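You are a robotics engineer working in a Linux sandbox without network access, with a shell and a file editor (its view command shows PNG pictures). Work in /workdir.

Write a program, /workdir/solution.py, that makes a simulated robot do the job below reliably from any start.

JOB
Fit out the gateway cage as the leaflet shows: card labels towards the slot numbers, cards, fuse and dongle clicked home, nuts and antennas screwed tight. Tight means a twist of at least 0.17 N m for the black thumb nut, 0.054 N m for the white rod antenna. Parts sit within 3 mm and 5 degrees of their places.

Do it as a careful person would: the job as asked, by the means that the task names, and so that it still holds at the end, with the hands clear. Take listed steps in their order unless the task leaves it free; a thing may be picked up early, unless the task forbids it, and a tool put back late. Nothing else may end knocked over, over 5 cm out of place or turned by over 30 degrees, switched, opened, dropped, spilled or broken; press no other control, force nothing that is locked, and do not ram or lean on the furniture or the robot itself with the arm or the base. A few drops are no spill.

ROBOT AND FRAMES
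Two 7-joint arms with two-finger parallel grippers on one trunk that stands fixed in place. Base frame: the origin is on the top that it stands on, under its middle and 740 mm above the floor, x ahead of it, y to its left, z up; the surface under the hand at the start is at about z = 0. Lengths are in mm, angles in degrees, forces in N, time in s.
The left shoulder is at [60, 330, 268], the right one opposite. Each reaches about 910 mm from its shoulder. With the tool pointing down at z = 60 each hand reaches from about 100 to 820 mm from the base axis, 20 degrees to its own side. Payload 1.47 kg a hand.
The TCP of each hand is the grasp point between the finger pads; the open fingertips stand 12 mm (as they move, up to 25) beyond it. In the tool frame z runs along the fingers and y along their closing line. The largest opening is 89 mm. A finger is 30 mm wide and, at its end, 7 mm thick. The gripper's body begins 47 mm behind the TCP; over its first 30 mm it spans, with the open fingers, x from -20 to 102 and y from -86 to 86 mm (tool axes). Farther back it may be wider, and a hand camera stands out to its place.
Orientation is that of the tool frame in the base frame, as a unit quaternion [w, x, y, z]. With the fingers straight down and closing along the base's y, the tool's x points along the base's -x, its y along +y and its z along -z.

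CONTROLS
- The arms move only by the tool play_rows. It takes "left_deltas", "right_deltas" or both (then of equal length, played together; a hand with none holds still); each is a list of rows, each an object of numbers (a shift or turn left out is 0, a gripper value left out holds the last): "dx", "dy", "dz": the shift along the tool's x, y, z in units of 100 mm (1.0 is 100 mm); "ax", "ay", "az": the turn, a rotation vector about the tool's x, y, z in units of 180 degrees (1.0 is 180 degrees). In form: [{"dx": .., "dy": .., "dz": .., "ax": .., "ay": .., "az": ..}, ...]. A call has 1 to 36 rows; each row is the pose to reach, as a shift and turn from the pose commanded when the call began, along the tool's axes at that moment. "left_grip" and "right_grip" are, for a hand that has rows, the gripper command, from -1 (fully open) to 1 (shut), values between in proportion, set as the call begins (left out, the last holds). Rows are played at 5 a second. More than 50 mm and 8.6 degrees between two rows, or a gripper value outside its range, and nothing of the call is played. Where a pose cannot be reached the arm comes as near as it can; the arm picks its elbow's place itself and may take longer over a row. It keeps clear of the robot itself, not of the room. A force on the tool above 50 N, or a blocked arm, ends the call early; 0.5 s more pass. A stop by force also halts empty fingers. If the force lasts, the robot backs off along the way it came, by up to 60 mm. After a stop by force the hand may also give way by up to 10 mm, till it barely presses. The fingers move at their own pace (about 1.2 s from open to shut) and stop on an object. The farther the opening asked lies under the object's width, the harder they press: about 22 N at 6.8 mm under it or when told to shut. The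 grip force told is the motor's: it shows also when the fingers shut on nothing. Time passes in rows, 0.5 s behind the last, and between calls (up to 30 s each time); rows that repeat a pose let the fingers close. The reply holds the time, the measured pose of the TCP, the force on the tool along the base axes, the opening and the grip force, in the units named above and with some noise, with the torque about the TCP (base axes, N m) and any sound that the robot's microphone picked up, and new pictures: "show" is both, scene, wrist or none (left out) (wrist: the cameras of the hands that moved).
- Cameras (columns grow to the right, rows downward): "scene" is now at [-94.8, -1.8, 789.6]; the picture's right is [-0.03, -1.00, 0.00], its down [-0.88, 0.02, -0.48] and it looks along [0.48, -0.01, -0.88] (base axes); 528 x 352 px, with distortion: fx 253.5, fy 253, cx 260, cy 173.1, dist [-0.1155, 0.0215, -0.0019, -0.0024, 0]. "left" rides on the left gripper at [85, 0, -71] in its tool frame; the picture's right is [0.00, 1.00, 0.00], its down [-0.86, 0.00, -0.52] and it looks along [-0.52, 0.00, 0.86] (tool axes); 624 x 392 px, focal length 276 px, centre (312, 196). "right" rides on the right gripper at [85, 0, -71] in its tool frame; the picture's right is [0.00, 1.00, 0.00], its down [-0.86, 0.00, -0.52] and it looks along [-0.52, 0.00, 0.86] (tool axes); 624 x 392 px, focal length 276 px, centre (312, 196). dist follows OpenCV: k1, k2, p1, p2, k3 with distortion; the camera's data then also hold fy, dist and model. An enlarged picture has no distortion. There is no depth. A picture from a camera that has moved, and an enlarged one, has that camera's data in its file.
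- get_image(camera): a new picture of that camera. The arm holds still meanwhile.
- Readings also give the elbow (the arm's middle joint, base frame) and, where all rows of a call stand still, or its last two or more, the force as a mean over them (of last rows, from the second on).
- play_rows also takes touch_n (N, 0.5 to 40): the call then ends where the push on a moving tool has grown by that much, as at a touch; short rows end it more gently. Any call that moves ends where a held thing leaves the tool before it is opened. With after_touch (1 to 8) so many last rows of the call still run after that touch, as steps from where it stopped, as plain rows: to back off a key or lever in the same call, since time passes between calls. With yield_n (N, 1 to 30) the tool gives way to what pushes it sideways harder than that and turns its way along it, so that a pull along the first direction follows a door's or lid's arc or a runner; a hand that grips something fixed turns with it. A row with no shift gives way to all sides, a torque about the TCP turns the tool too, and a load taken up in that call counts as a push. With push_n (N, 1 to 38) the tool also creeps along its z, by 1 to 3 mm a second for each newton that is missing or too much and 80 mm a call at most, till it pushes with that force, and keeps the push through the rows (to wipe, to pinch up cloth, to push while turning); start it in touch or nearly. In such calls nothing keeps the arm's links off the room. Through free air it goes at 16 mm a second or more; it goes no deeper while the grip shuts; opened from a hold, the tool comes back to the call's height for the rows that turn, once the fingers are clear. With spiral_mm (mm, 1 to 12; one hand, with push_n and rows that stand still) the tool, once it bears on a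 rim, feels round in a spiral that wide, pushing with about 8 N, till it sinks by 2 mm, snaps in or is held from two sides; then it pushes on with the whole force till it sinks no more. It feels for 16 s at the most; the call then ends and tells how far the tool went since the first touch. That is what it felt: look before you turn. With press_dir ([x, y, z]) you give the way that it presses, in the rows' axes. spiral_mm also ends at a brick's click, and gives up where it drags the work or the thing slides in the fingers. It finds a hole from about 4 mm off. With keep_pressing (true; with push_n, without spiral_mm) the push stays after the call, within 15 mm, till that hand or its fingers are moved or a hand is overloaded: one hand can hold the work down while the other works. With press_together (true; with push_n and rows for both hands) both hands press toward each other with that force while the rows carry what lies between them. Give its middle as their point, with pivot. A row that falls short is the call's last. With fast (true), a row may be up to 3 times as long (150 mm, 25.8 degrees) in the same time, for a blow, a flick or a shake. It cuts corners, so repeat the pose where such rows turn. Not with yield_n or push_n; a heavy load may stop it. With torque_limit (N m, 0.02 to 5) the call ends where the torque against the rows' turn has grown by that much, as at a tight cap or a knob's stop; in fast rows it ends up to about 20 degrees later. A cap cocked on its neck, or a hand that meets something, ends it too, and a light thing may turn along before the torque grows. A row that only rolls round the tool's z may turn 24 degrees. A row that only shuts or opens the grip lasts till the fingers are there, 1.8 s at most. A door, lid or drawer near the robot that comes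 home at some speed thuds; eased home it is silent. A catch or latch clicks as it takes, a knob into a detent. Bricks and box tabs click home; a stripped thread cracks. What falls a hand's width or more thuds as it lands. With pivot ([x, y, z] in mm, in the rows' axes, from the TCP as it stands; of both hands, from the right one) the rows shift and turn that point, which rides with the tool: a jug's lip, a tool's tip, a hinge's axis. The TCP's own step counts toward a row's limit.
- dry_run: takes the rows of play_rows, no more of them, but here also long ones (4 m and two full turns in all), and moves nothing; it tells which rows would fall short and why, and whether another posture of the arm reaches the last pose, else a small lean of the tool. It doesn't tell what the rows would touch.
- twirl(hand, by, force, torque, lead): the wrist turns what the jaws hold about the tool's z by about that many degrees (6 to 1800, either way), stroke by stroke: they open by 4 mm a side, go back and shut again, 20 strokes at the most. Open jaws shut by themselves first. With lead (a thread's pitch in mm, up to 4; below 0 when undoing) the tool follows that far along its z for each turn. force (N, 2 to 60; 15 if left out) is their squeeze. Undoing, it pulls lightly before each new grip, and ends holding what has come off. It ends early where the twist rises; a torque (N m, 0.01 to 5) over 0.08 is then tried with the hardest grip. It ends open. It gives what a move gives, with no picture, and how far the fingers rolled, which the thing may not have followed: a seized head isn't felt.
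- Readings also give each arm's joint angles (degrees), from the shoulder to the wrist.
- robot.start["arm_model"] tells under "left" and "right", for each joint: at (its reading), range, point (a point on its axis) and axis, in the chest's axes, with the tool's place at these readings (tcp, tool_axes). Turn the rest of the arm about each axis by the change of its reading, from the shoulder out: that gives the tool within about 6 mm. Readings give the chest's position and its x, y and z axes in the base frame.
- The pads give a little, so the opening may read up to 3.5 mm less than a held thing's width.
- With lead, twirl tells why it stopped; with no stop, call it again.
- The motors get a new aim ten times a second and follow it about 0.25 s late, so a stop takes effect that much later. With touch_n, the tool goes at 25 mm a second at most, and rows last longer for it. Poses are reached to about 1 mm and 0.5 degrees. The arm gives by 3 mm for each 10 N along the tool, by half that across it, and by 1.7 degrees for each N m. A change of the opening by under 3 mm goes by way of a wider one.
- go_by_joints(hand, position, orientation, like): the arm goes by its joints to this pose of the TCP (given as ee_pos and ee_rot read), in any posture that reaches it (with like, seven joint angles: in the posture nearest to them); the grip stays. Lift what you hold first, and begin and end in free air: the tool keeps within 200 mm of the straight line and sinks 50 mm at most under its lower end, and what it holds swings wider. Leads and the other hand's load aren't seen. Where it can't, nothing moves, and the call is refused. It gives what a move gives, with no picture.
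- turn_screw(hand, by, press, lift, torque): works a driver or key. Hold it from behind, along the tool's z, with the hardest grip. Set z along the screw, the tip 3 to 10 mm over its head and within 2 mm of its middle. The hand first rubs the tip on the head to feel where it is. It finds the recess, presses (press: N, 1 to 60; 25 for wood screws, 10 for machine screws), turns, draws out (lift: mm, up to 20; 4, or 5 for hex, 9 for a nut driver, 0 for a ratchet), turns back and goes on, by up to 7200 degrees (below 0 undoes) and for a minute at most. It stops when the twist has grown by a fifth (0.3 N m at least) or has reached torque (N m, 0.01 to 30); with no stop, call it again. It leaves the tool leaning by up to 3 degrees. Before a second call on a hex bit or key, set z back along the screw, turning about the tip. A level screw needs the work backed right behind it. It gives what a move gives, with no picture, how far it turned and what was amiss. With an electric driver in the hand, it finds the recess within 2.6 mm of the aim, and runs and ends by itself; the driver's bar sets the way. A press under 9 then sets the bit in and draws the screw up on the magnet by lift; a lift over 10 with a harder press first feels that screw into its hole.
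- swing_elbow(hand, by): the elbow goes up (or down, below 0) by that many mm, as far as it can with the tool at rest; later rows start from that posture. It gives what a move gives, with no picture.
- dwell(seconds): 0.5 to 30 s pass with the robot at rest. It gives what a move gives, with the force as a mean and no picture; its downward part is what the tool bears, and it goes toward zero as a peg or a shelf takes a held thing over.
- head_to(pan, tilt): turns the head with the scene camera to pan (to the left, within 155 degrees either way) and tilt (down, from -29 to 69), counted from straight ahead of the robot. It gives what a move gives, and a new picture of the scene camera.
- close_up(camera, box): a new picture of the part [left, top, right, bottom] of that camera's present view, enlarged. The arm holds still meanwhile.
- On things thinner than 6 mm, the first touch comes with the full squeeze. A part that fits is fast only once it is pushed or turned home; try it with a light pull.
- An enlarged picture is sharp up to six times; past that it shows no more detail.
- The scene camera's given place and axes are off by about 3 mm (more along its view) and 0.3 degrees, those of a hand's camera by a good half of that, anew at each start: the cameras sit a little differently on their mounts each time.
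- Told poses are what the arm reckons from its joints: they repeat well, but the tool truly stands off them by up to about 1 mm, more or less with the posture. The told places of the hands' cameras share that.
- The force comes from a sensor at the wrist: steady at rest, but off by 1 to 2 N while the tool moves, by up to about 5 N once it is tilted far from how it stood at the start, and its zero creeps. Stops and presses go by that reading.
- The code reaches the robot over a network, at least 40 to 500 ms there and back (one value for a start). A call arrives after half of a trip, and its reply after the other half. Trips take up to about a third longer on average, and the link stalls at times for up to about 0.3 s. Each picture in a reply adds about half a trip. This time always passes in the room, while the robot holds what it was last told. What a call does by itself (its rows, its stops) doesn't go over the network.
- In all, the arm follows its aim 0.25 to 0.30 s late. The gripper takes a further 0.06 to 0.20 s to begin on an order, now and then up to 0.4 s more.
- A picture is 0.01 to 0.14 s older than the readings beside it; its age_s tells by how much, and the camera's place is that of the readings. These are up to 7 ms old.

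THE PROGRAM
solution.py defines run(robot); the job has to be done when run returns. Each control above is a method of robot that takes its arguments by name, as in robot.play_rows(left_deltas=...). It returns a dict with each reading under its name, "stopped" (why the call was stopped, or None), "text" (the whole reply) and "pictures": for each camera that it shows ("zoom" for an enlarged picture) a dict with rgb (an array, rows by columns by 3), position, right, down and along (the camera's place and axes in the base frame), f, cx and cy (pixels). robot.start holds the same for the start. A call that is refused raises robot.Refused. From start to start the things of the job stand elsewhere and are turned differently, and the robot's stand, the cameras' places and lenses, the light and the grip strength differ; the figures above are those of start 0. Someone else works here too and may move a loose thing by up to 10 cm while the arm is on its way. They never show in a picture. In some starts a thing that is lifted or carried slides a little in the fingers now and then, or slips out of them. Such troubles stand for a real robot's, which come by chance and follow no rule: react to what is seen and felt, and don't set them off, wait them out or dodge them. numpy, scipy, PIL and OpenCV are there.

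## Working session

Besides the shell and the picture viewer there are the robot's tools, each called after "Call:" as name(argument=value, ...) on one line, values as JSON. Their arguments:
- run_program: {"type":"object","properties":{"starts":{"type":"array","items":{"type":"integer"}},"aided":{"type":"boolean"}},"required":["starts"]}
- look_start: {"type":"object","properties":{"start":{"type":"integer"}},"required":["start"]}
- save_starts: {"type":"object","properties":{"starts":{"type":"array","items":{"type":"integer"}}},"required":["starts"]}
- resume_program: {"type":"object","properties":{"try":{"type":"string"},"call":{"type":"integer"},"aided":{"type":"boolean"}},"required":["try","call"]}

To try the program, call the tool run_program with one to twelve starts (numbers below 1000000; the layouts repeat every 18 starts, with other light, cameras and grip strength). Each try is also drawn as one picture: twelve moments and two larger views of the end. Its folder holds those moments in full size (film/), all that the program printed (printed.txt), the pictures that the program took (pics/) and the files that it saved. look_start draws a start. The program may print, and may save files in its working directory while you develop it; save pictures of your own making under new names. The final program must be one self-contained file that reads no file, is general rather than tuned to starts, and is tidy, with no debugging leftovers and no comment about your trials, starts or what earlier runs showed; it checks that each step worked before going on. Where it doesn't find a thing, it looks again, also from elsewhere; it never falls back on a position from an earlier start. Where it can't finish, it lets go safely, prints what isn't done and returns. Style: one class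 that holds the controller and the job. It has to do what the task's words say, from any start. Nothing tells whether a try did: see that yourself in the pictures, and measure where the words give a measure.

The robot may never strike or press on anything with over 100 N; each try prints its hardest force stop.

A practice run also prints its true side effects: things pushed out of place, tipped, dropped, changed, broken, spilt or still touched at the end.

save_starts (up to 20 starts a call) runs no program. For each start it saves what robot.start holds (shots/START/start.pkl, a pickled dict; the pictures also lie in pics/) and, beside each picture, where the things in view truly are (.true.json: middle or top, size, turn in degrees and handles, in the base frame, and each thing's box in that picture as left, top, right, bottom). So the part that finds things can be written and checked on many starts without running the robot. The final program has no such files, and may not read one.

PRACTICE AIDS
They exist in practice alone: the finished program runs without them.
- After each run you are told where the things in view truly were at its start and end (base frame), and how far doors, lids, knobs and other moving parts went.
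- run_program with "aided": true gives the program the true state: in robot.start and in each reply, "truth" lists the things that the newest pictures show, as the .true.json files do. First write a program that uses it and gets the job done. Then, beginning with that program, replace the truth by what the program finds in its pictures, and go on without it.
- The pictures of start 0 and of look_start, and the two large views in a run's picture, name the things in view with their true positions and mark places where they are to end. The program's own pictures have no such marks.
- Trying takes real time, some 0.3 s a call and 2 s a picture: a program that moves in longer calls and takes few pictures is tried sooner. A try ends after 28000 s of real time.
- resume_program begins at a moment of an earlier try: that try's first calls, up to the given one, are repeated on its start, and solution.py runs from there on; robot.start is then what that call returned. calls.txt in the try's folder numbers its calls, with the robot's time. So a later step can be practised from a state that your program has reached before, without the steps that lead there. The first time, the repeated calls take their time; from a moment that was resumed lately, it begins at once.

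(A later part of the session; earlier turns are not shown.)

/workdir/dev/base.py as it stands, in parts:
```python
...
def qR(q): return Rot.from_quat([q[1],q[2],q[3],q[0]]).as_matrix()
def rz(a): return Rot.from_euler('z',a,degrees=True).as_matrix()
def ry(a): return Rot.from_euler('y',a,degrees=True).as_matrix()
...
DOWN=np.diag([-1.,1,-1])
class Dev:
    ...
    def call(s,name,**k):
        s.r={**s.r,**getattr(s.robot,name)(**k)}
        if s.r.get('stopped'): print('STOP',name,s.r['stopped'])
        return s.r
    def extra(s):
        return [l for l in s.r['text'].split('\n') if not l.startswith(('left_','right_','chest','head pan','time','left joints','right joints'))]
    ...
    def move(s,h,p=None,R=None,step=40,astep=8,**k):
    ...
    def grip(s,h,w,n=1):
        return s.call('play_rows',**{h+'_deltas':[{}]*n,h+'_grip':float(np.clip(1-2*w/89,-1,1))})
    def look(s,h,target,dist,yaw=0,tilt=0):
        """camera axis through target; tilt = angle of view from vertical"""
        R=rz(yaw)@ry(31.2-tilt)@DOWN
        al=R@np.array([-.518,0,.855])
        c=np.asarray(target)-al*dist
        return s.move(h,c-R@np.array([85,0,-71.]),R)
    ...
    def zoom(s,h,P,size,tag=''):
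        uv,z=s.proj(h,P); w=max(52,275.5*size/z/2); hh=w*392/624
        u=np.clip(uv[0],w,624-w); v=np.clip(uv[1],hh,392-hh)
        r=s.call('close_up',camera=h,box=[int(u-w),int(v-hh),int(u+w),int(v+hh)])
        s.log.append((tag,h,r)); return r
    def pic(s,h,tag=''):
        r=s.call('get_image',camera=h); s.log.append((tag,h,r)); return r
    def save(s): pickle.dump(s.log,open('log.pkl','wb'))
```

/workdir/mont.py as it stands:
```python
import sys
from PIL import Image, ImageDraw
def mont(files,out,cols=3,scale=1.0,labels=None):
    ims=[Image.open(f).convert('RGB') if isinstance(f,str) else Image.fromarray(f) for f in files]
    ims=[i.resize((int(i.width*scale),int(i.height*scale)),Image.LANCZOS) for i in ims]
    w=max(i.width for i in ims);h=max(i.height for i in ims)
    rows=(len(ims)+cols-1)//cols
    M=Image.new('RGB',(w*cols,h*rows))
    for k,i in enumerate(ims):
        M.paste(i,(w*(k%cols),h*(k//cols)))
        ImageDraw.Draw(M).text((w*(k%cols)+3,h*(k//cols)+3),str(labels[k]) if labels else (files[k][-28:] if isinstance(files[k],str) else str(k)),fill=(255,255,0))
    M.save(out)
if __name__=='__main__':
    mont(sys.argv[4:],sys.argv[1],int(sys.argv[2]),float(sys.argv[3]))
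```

View /workdir/v/a.png

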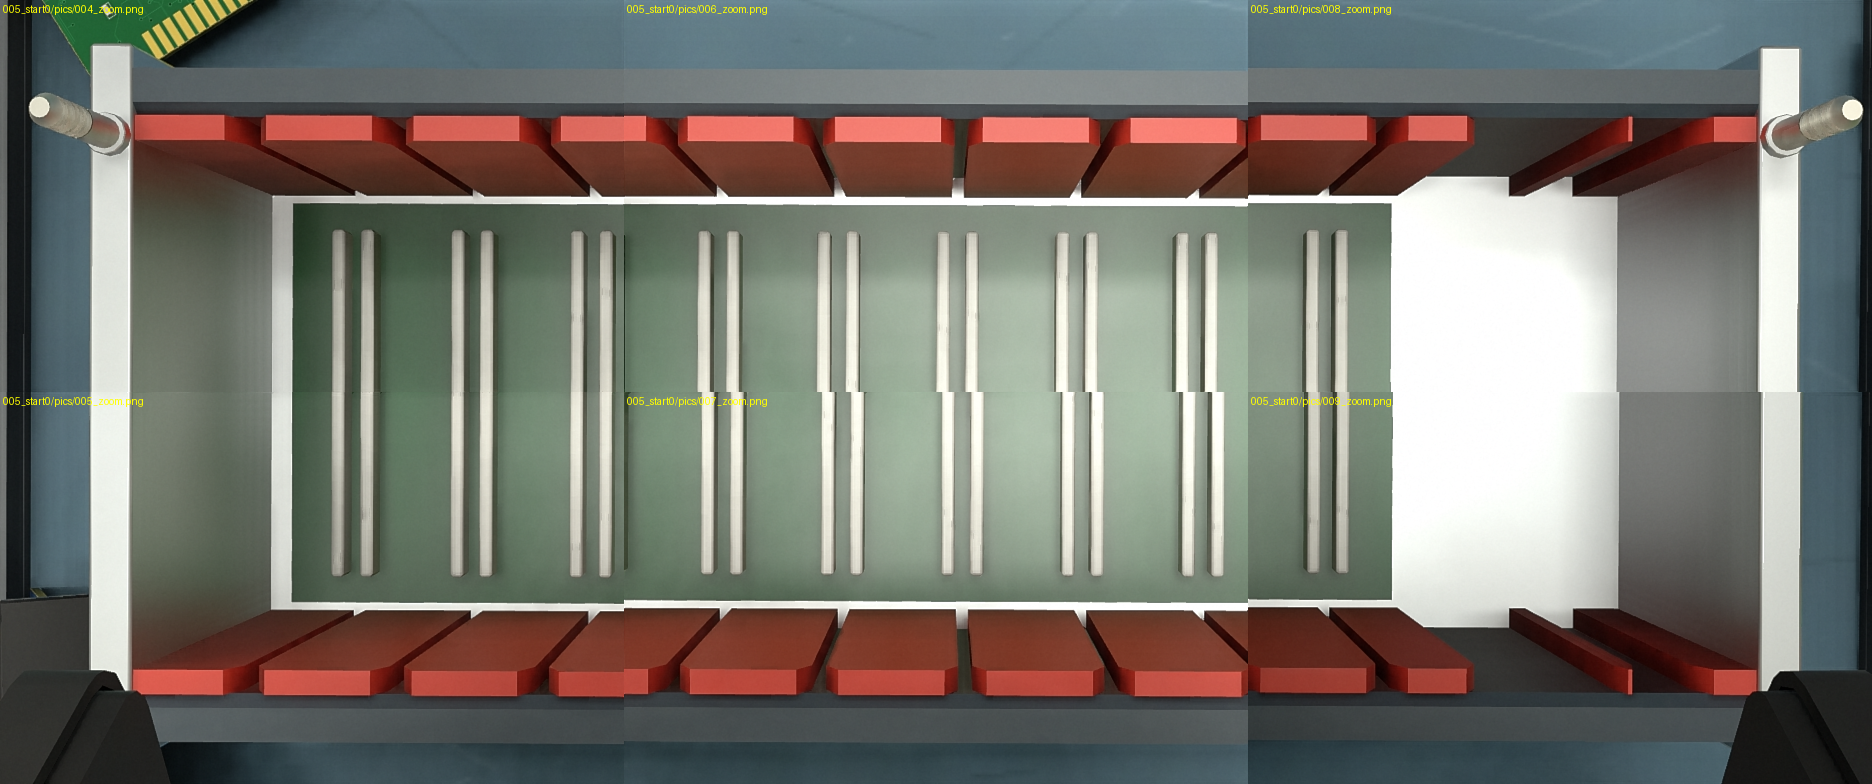

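View /workdir/v/b.png

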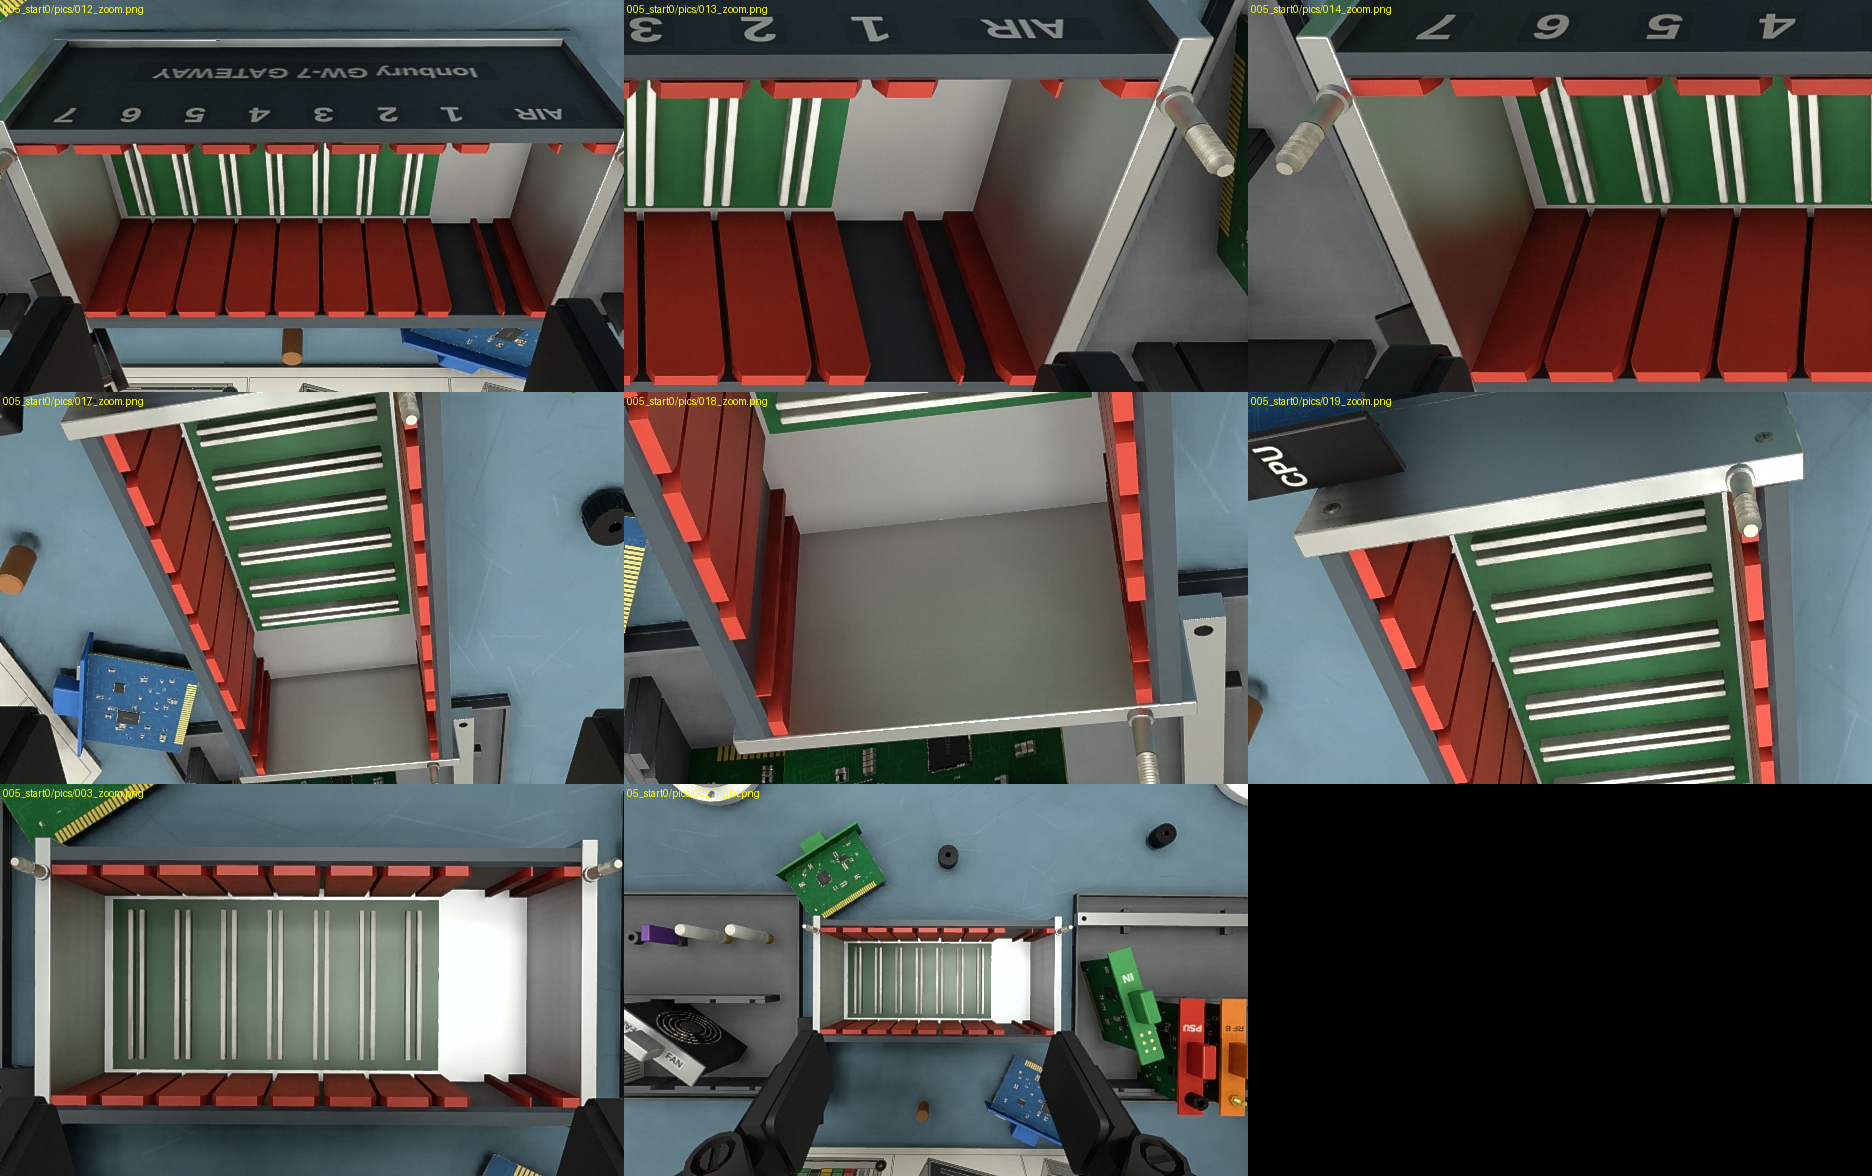

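```bash
cd /workdir; cat > dev/e1.py <<'E'
def run(robot):
    d=Dev(robot); h='right'
    def j(h): print(h,d.r['time'],d.r[h+'_ee_pos'],d.r[h+'_joint angles'],d.r[h+'_elbow'],d.extra())
    d.call('swing_elbow',hand='left',by=90); j('left')
    d.call('swing_elbow',hand='left',by=20); j('left')
    P=dict(ant=[286,-265,36],ant2=[286,-315,36],don=[286,-370,26],fan=[397,-336,55],fil=[408,-421,55],cpu=[429,-201,45],grn=[206,-186,12],nut=[189,-48,9],fuse=[486,-75,17],hold=[286,-420,10])
    for yaw,tilt in ((0,0),(0,45),(70,45),(-60,45)):
        d.look(h,[340,-340,50],260,yaw,tilt); j(h); d.pic(h,'all')
        for k in ('ant','don','fan','fil'): d.zoom(h,P[k],110 if k in('ant','don') else 200,k)
    for yaw,tilt in ((0,0),(80,35),(-60,25)):
        d.look(h,[440,-150,50],260,yaw,tilt); j(h)
        d.zoom(h,P['cpu'],200,'cpu'); d.zoom(h,P['fuse'],80,'fuse')
    for yaw,tilt in ((0,0),(90,35),(170,35)):
        d.look(h,[210,-130,20],270,yaw,tilt); j(h)
        d.zoom(h,P['grn'],200,'grn'); d.zoom(h,P['nut'],80,'nut')
    d.look(h,[340,-340,50],300,90,10)
    h='left'
    P=dict(red=[408,185,70],ora=[408,224,70],yel=[489,351,49],bar=[264,224,16],bar1=[264,115,16],blue=[485,60,12],g2=[359,130,48])
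    for yaw,tilt in ((0,0),(0,40),(-70,40),(50,40)):
        d.look(h,[370,200,50],260,yaw,tilt); j(h); d.pic(h,'all')
        for k in ('red','yel','bar1','blue'): d.zoom(h,P[k],100 if k=='bar1' else 200,k)
    d.save()
E
cat dev/base.py dev/e1.py > solution.py
```

```text
(no output)
```

Call:
run_program(starts=[0], aided=true)

```text
start 0: the program ran to its end; ended at 72 s after 69 calls; force stops 0; side effects: pressed on wallx+ with the arm or base; picture: runs/006_start0/film.png
truly, at the start (base frame, mm): gateway cage middle [336.0, -60.0, 51.0], turned -90.0 degrees; white dust filter middle [408.0, -421.0, 48.0], turned -90.0 degrees; fan cassette middle [397.0, -336.0, 48.0], turned -36.0 degrees; lock bar middle [264.0, 224.0, 16.0], turned -90.0 degrees; red supply card middle [408.0, 185.0, 48.0], turned -90.0 degrees; green input card middle [206.0, -186.0, 12.0], turned 167.0 degrees; yellow radio card middle [489.0, 351.0, 49.0], turned 133.0 degrees; black logic card middle [429.0, -201.0, 38.0], turned -89.0 degrees; green input card middle [359.0, 130.0, 48.0], turned -73.0 degrees; blue network card middle [485.0, 60.0, 12.0], turned -25.0 degrees; orange radio card middle [408.0, 224.0, 48.0], turned -90.0 degrees; black thumb nut middle [189.0, -48.0, 9.0], turned -115.0 degrees; black thumb nut middle [163.0, 206.0, 9.0], turned 164.0 degrees; brown fuse carrier middle [486.0, -75.0, 17.0], turned -39.0 degrees; purple licence dongle middle [286.0, -370.0, 26.0], turned -90.0 degrees; white rod antenna middle [286.0, -265.0, 36.0], turned -90.0 degrees
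truly, at the end (base frame, mm): gateway cage middle [336.0, -60.0, 51.0], turned -90.0 degrees; white dust filter middle [408.0, -421.0, 48.0], turned -90.0 degrees; fan cassette middle [397.0, -336.0, 48.0], turned -36.0 degrees; lock bar middle [264.0, 224.0, 16.0], turned -90.0 degrees; red supply card middle [408.0, 185.0, 48.0], turned -90.0 degrees; green input card middle [206.0, -186.0, 12.0], turned 167.0 degrees; yellow radio card middle [489.0, 351.0, 49.0], turned 133.0 degrees; black logic card middle [429.0, -201.0, 38.0], turned -89.0 degrees; green input card middle [359.0, 130.0, 48.0], turned -73.0 degrees; blue network card middle [485.0, 60.0, 12.0], turned -25.0 degrees; orange radio card middle [408.0, 224.0, 48.0], turned -90.0 degrees; black thumb nut middle [189.0, -48.0, 9.0], turned -115.0 degrees; black thumb nut middle [163.0, 206.0, 9.0], turned 164.0 degrees; brown fuse carrier middle [486.0, -75.0, 17.0], turned -39.0 degrees; purple licence dongle middle [286.0, -370.0, 26.0], turned -90.0 degrees; white rod antenna middle [286.0, -265.0, 36.0], turned -90.0 degrees
5.6, -49.9, 161.1, -60.0, 113.2, -175.2] [-38.0, -594.1, 172.0] ['right hand out of reach, approached as far as the arm can: row 6 (row 6: joint 2, 7 at its end (1 is at the shoulder); short by 12.0 mm and 8.0 degrees)']
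right 21.4 [297.4, -266.5, 184.4] [65.3, -55.8, -32.5, 160.6, -40.9, 78.9, -62.5] [-5.0, -539.0, 468.9] []
right 26.9 [474.9, -149.0, 205.2] [146.1, -48.3, -104.3, 89.6, -24.9, 101.5, -133.6] [277.1, -414.0, 453.2] []
right 30.9 [433.8, -205.0, 198.9] [140.5, -115.9, -44.2, 126.1, -85.0, 138.8, -175.4] [298.9, -480.1, 173.8] ['right hand out of reach, approached as far as the arm can: row 11 (row 11: joint 2, 7 at its end (1 is at the shoulder); short by 6.0 mm and 6.0 degrees)']
right 36.1 [422.8, -121.6, 204.6] [132.6, -87.0, -64.0, 122.8, -68.4, 105.6, -39.5] [292.0, -511.9, 306.0] []
right 39.7 [245.4, -130.2, 185.5] [132.3, -97.7, -66.9, 134.4, -45.7, 109.9, -80.7] [293.0, -514.1, 248.9] []
right 43.9 [210.8, -195.7, 176.3] [118.2, -109.1, -47.4, 162.7, -54.8, 116.5, -166.9] [230.0, -565.9, 205.9] []
right 46.3 [221.2, -184.3, 176.5] [129.5, -115.7, -47.7, 158.6, -58.9, 125.2, -175.3] [268.1, -520.9, 173.0] ['right hand out of reach, approached as far as the arm can: row 3 (row 3: joint 2, 7 at its end (1 is at the shoulder); short by 8.0 mm and 7.0 degrees)']
left 51.7 [405.6, 200.8, 205.2] [33.3, 7.1, -18.8, 112.1, 9.3, 91.4, -168.3] [141.1, 296.9, 553.1] []
left 55.9 [297.1, 200.6, 192.3] [34.7, -47.4, -2.9, 162.9, -7.6, 57.2, -143.7] [-87.0, 434.9, 504.9] []
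STOP play_rows stopped in row 8 (left hand): the arm was blocked (forearm on something outside); the commanded pose is now the measured one
left 64.5 [346.9, 249.5, 212.2] [62.3, -58.5, -43.2, 155.3, -36.6, 66.9, -175.6] [-15.0, 549.9, 454.0] ['the left forearm leant on something, up to 434 N', 'hardest press of base, trunk or arm so far: 433 N', 'stops so far: 1', 'stopped in row 8 (left hand): the arm was blocked (forearm on something outside); the commanded pose is now the measured one']
STOP play_rows stopped in row 3 (left hand): the arm was blocked (forearm on something outside); the commanded pose is now the measured one
left 69.6 [347.2, 245.7, 211.1] [60.4, -56.2, -41.0, 155.9, -35.0, 64.8, -170.6] [-19.9, 539.9, 464.0] ['the left forearm leant on something, up to 60 N', 'hardest press of base, trunk or arm so far: 433 N', 'stops so far: 2', 'stopped in row 3 (left hand): the arm was blocked (forearm on something outside); the commanded pose is now the measured one']
```

```bash
cd /workdir; head -5 runs/006_start0/printed.txt | cut -c1-300; python3 -c "
import pickle
from mont import mont
L=pickle.load(open('runs/006_start0/log.pkl','rb'))
def im(r,h): 
    p=r['pictures']; return (p.get('zoom') or p[h])['rgb']
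for tags,out in ((('ant','don','fan','fil'),'a'),(('cpu','fuse','grn','nut'),'b'),(('red','yel','bar1','blue'),'c')):
    idx=[i for t in tags for i,l in enumerate(L) if l[0]==t]
    if out=='c': idx=[i for k,i in enumerate(idx) if k%4<3]
    mont([im(L[i][2],L[i][1]) for i in idx],f'v/{out}.png',4 if out=='a' else 3,0.75 if out=='a' else 0.9,idx)
"
```

```text
left 1.6 [426.3, 320.9, 266.5] [40.3, -26.0, -33.1, 131.2, -14.6, 71.7, -165.4] [11.2, 409.0, 551.1] []
left 2.9 [426.4, 321.1, 266.6] [27.0, -23.2, -22.1, 131.5, -9.0, 70.4, -170.4] [6.2, 379.9, 557.1] []
right 5.3 [375.5, -340.1, 205.3] [77.2, -7.7, -76.0, 122.0, -5.8, 91.2, -175.0] [104.0, -367.1, 560.0] []
right 11.0 [255.8, -339.8, 185.2] [69.7, -115.1, -37.8, 170.3, -55.0, 115.7, -123.9] [-8.0, -606.0, 181.0] []
right 15.5 [287.9, -382.1, 186.2] [61.4, -115.6, -49.9, 161.1, -60.0, 113.2, -175.2] [-38.0, -594.1, 172.0] ['right hand out of reach, approached as far as the arm can: row 6 (row 6: joint 2, 7 at its end (1 is at the shoulder); short by 12.0 mm and 8.0 degrees)']
```

View /workdir/v/a.png

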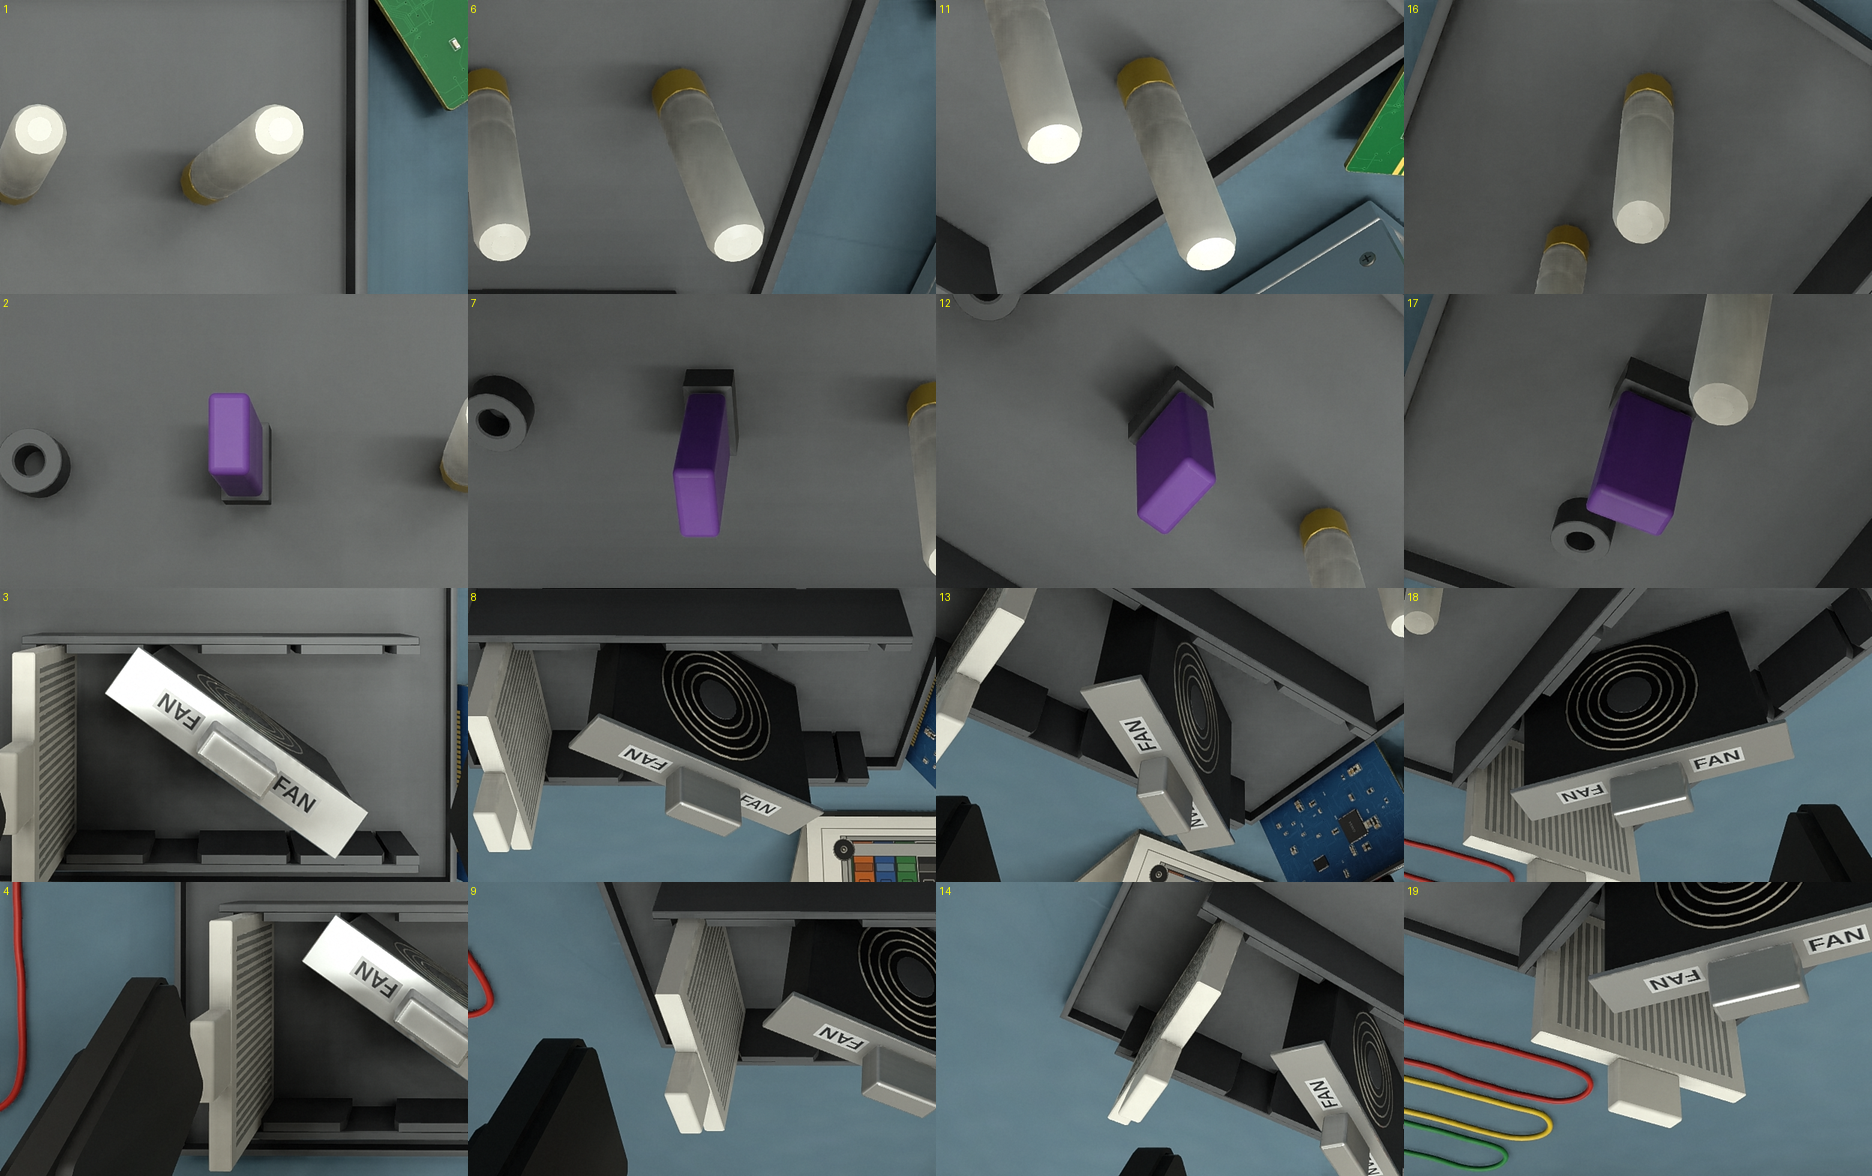

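View /workdir/v/b.png

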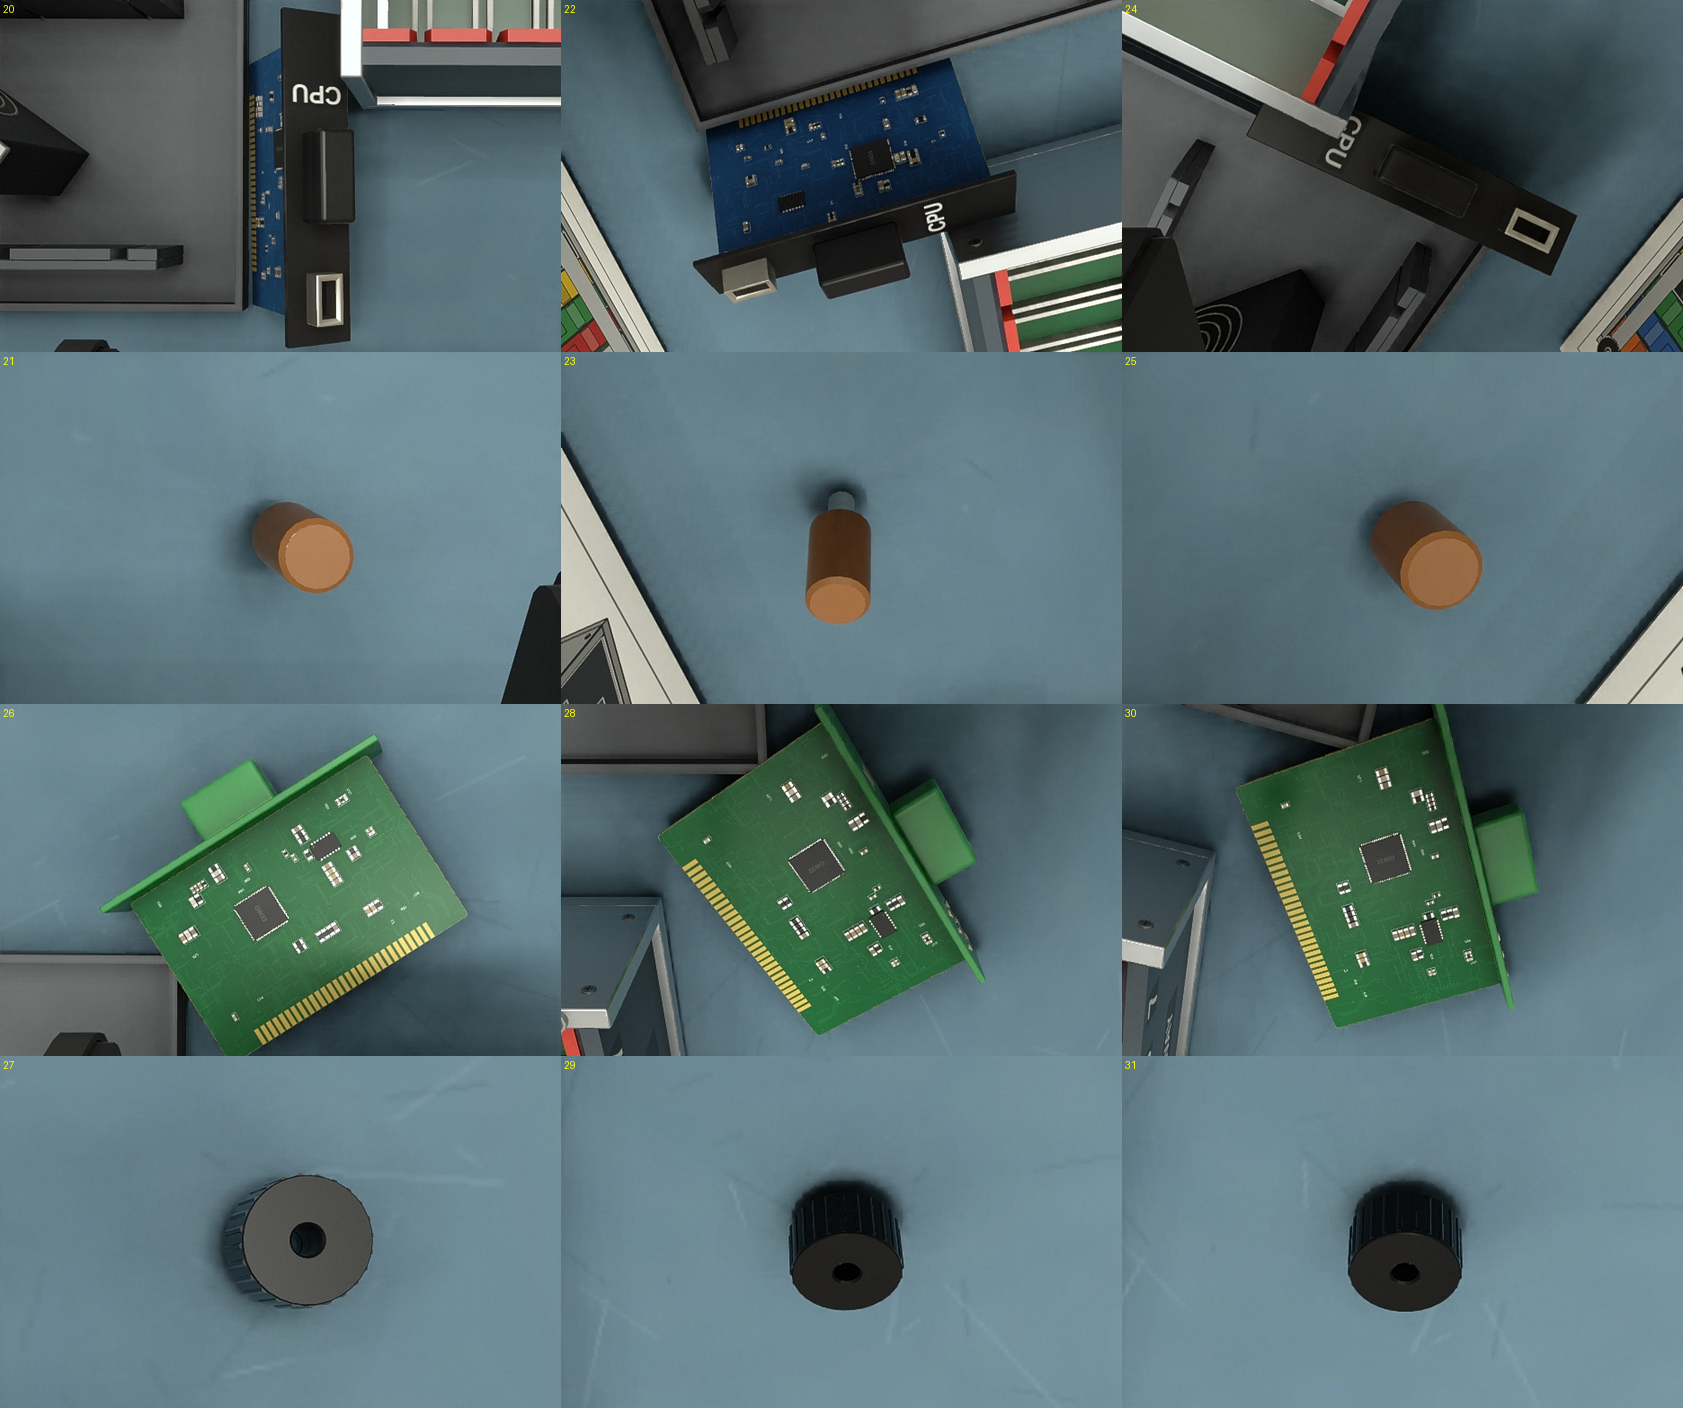

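View /workdir/v/c.png

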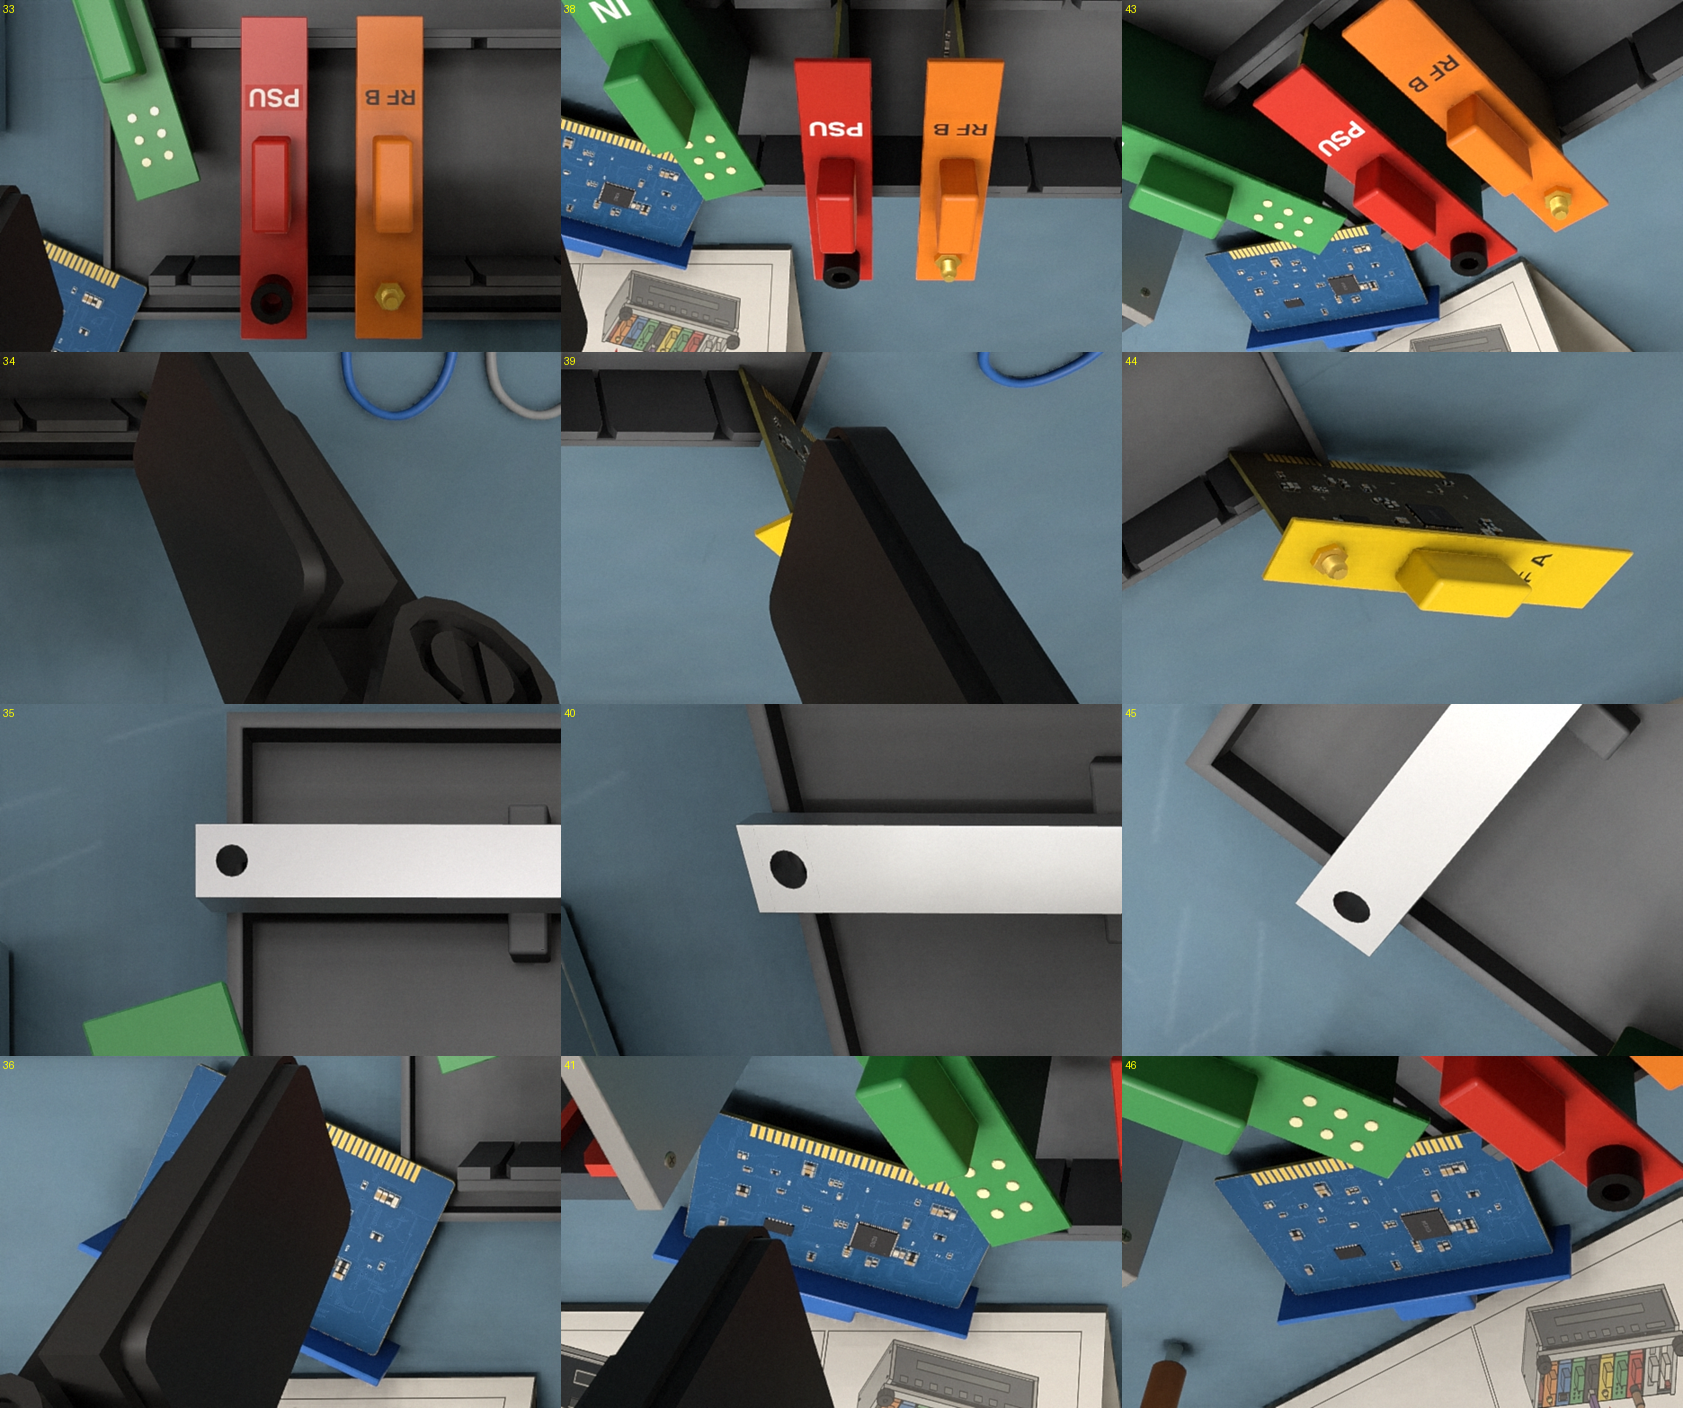

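```bash
cd /workdir; cat > dev/kin.py <<'E'
import numpy as np
from scipy.spatial.transform import Rotation as Rot
class Arm:
    def __init__(s,start,h):
        m=start['arm_model'][h]; s.q0=np.array(m['at']); s.lim=np.array(m['range'])
        c=np.array(start['chest position']); s.pt=np.array(m['point'])+c; s.ax=np.array(m['axis']); s.ax/=np.linalg.norm(s.ax,axis=1)[:,None]
        s.tcp=np.array(m['tcp'])+c; s.R=Rot.from_matrix(np.array(m['tool_axes']).T).as_matrix()
    def fk(s,q):
        R=np.eye(3);t=np.zeros(3);P=[];A=[];T=[]
        Rs=Rot.from_rotvec(s.ax*np.radians(np.asarray(q)-s.q0)[:,None]).as_matrix()
        for i in range(7):
            P.append(R@s.pt[i]+t);A.append(R@s.ax[i])
            t=t+R@(s.pt[i]-Rs[i]@s.pt[i]);R=R@Rs[i];T.append((R,t))
        return R@s.tcp+t,R@s.R,np.array(P),np.array(A),T
    def ik(s,p,R,q,j3=None):
        q=np.array(q,float)
        for it in range(100):
            p0,R0,P,A,_=s.fk(q)
            e=np.r_[(p-p0)/300,Rot.from_matrix(R@R0.T).as_rotvec()]
            J=np.r_[np.cross(A,p0-P).T/300,A.T]
            if j3 is not None:
                J=np.r_[J,np.eye(7)[2:3]]; e=np.r_[e,np.radians(j3-q[2])]
            dq=J.T@np.linalg.solve(J@J.T+1e-4*np.eye(len(e)),e)
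            dq*=min(1,.3/np.abs(dq).max()); q+=np.degrees(dq)
            if np.abs(e).max()<1e-5:break
        return (q+180)%360-180
E
python3 -c "
import sys;sys.path.insert(0,'dev')
from kin import *;from base import *
np.set_printoptions(precision=2,suppress=True,linewidth=150)
st=pickle.load(open('shots/0/start.pkl','rb'))
A={h:Arm(st,h) for h in('left','right')}
L=pickle.load(open('runs/006_start0/log.pkl','rb'))
for t,h,r in L[::6]:
    p,R,*_=A[h].fk(r[h+'_joint angles']); print(h,p-r[h+'_ee_pos'],Rot.from_matrix(R@qR(r[h+'_ee_rot']).T).as_rotvec(degrees=True))
for s in (0,7):
  st=pickle.load(open(f'shots/{s}/start.pkl','rb'))
  for h in A:
    p,R,P,X,_=Arm(st,h).fk(np.zeros(7)); print(h,p,R.ravel()); 
    if s==0: print(np.c_[P,X])
"
cat > dev/e1.py <<'E'
def run(robot):
    d=Dev(robot); A={h:Arm(robot.start,h) for h in ('left','right')}
    np.set_printoptions(precision=1,suppress=True,linewidth=150)
    def j(h,t=''): print(t,d.r['time'],d.r[h+'_ee_pos'],d.r[h+'_joint angles'],d.extra())
    def go(h,p,R,j3=0,seed=None):
        q=A[h].ik(np.array(p,float),R,seed or [20,0,0,110,0,70,0],j3); x,y,z,w=Rot.from_matrix(R).as_quat()
        t=time.time()
        try: d.call('go_by_joints',hand=h,position=list(map(float,p)),orientation=[w,x,y,z],like=q.tolist())
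        except robot.Refused as e: print('REFUSED',e)
        print('want',q,round(time.time()-t,1)); j(h,'go')
    h='right'
    for yaw,j3 in ((180,0),(90,20),(30,-20),(0,0)):
        go(h,[420,-200,300],rz(yaw)@DOWN,j3)
        d.move(h,[420,-200,290]); j(h,'  10')
        d.move(h,[420,-200,200]); j(h,' 100')
        d.call('play_rows',right_deltas=[{}]*20); j(h,'still')
    go('left',[400,250,350],rz(180)@DOWN)
    go('right',[300,-400,350],rz(180)@DOWN)
    for pan,tilt in ((60,40),(-60,40),(-120,40),(0,40)):
        d.call('head_to',pan=pan,tilt=tilt); d.log.append(('room','scene',d.r))
    # one hand photographs the other
    go('right',[380,-60,330],ry(31.2)@DOWN if 0 else rz(90)@ry(31.2-80)@DOWN,0,[0,0,0,110,60,70,0])
    for yaw in (180,90,270):
        go('left',[380,150,260],rz(yaw)@DOWN)
        for w in (89,40,10):
            d.grip('left',w); d.zoom('right',[380,150,330],380,f'g{yaw}_{w}'); print(w,d.r['left_gripper_width'])
    d.save()
E
cat dev/base.py dev/kin.py dev/e1.py > solution.py
```

```text
right [-0.06  0.42  0.38] [ 0.01 -0.06  0.02]
right [ 0.11  0.21 -0.05] [-0.   -0.08  0.03]
right [-0.42  0.33 -0.5 ] [-0.04  0.1   0.04]
right [-0.35  0.18  0.23] [0.01 0.01 0.11]
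right [-0.1  -0.37 -0.02] [-0.03 -0.05 -0.11]
right [0.07 0.18 0.05] [-0.02 -0.06  0.02]
left [-0.27  0.14  0.25] [-0.11  0.03 -0.01]
left [0.21 0.55 0.14] [ 0.11 -0.06  0.08]
left [0.04 0.09 0.02] [ 0.04 -0.03  0.02]
left [ -41.16  330.14 1150.31] [-1.  0.  0. -0. -1. -0.  0. -0.  1.]
[[  59.9   330.2   268.      0.      0.     -1.  ]
 [  59.9   330.2   268.      0.      1.      0.  ]
 [  59.92  330.19  561.02   -0.     -0.     -1.  ]
 [ 112.43  330.16  560.97    0.      1.      0.  ]
 [  34.86  330.23  903.47   -0.      0.     -1.  ]
 [  34.86  330.23  903.47    0.      1.      0.  ]
 [ -41.13  330.14 1000.51   -0.      0.     -1.  ]]
right [ -41.08 -329.79 1150.36] [-1. -0. -0.  0. -1.  0. -0.  0.  1.]
[[  59.9  -329.8   268.      0.      0.      1.  ]
 [  59.9  -329.8   268.      0.      1.      0.  ]
 [  59.98 -329.81  561.07   -0.      0.      1.  ]
 [ 112.43 -329.84  561.05    0.      1.     -0.  ]
 [  34.95 -329.8   903.51   -0.      0.      1.  ]
 [  34.95 -329.8   903.51    0.      1.     -0.  ]
 [ -41.09 -329.83 1000.56   -0.      0.      1.  ]]
left [ -40.97  330.2  1150.36] [-1. -0. -0.  0. -1.  0. -0.  0.  1.]
right [ -41.03 -329.85 1150.36] [-1.  0. -0. -0. -1.  0. -0.  0.  1.]
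```

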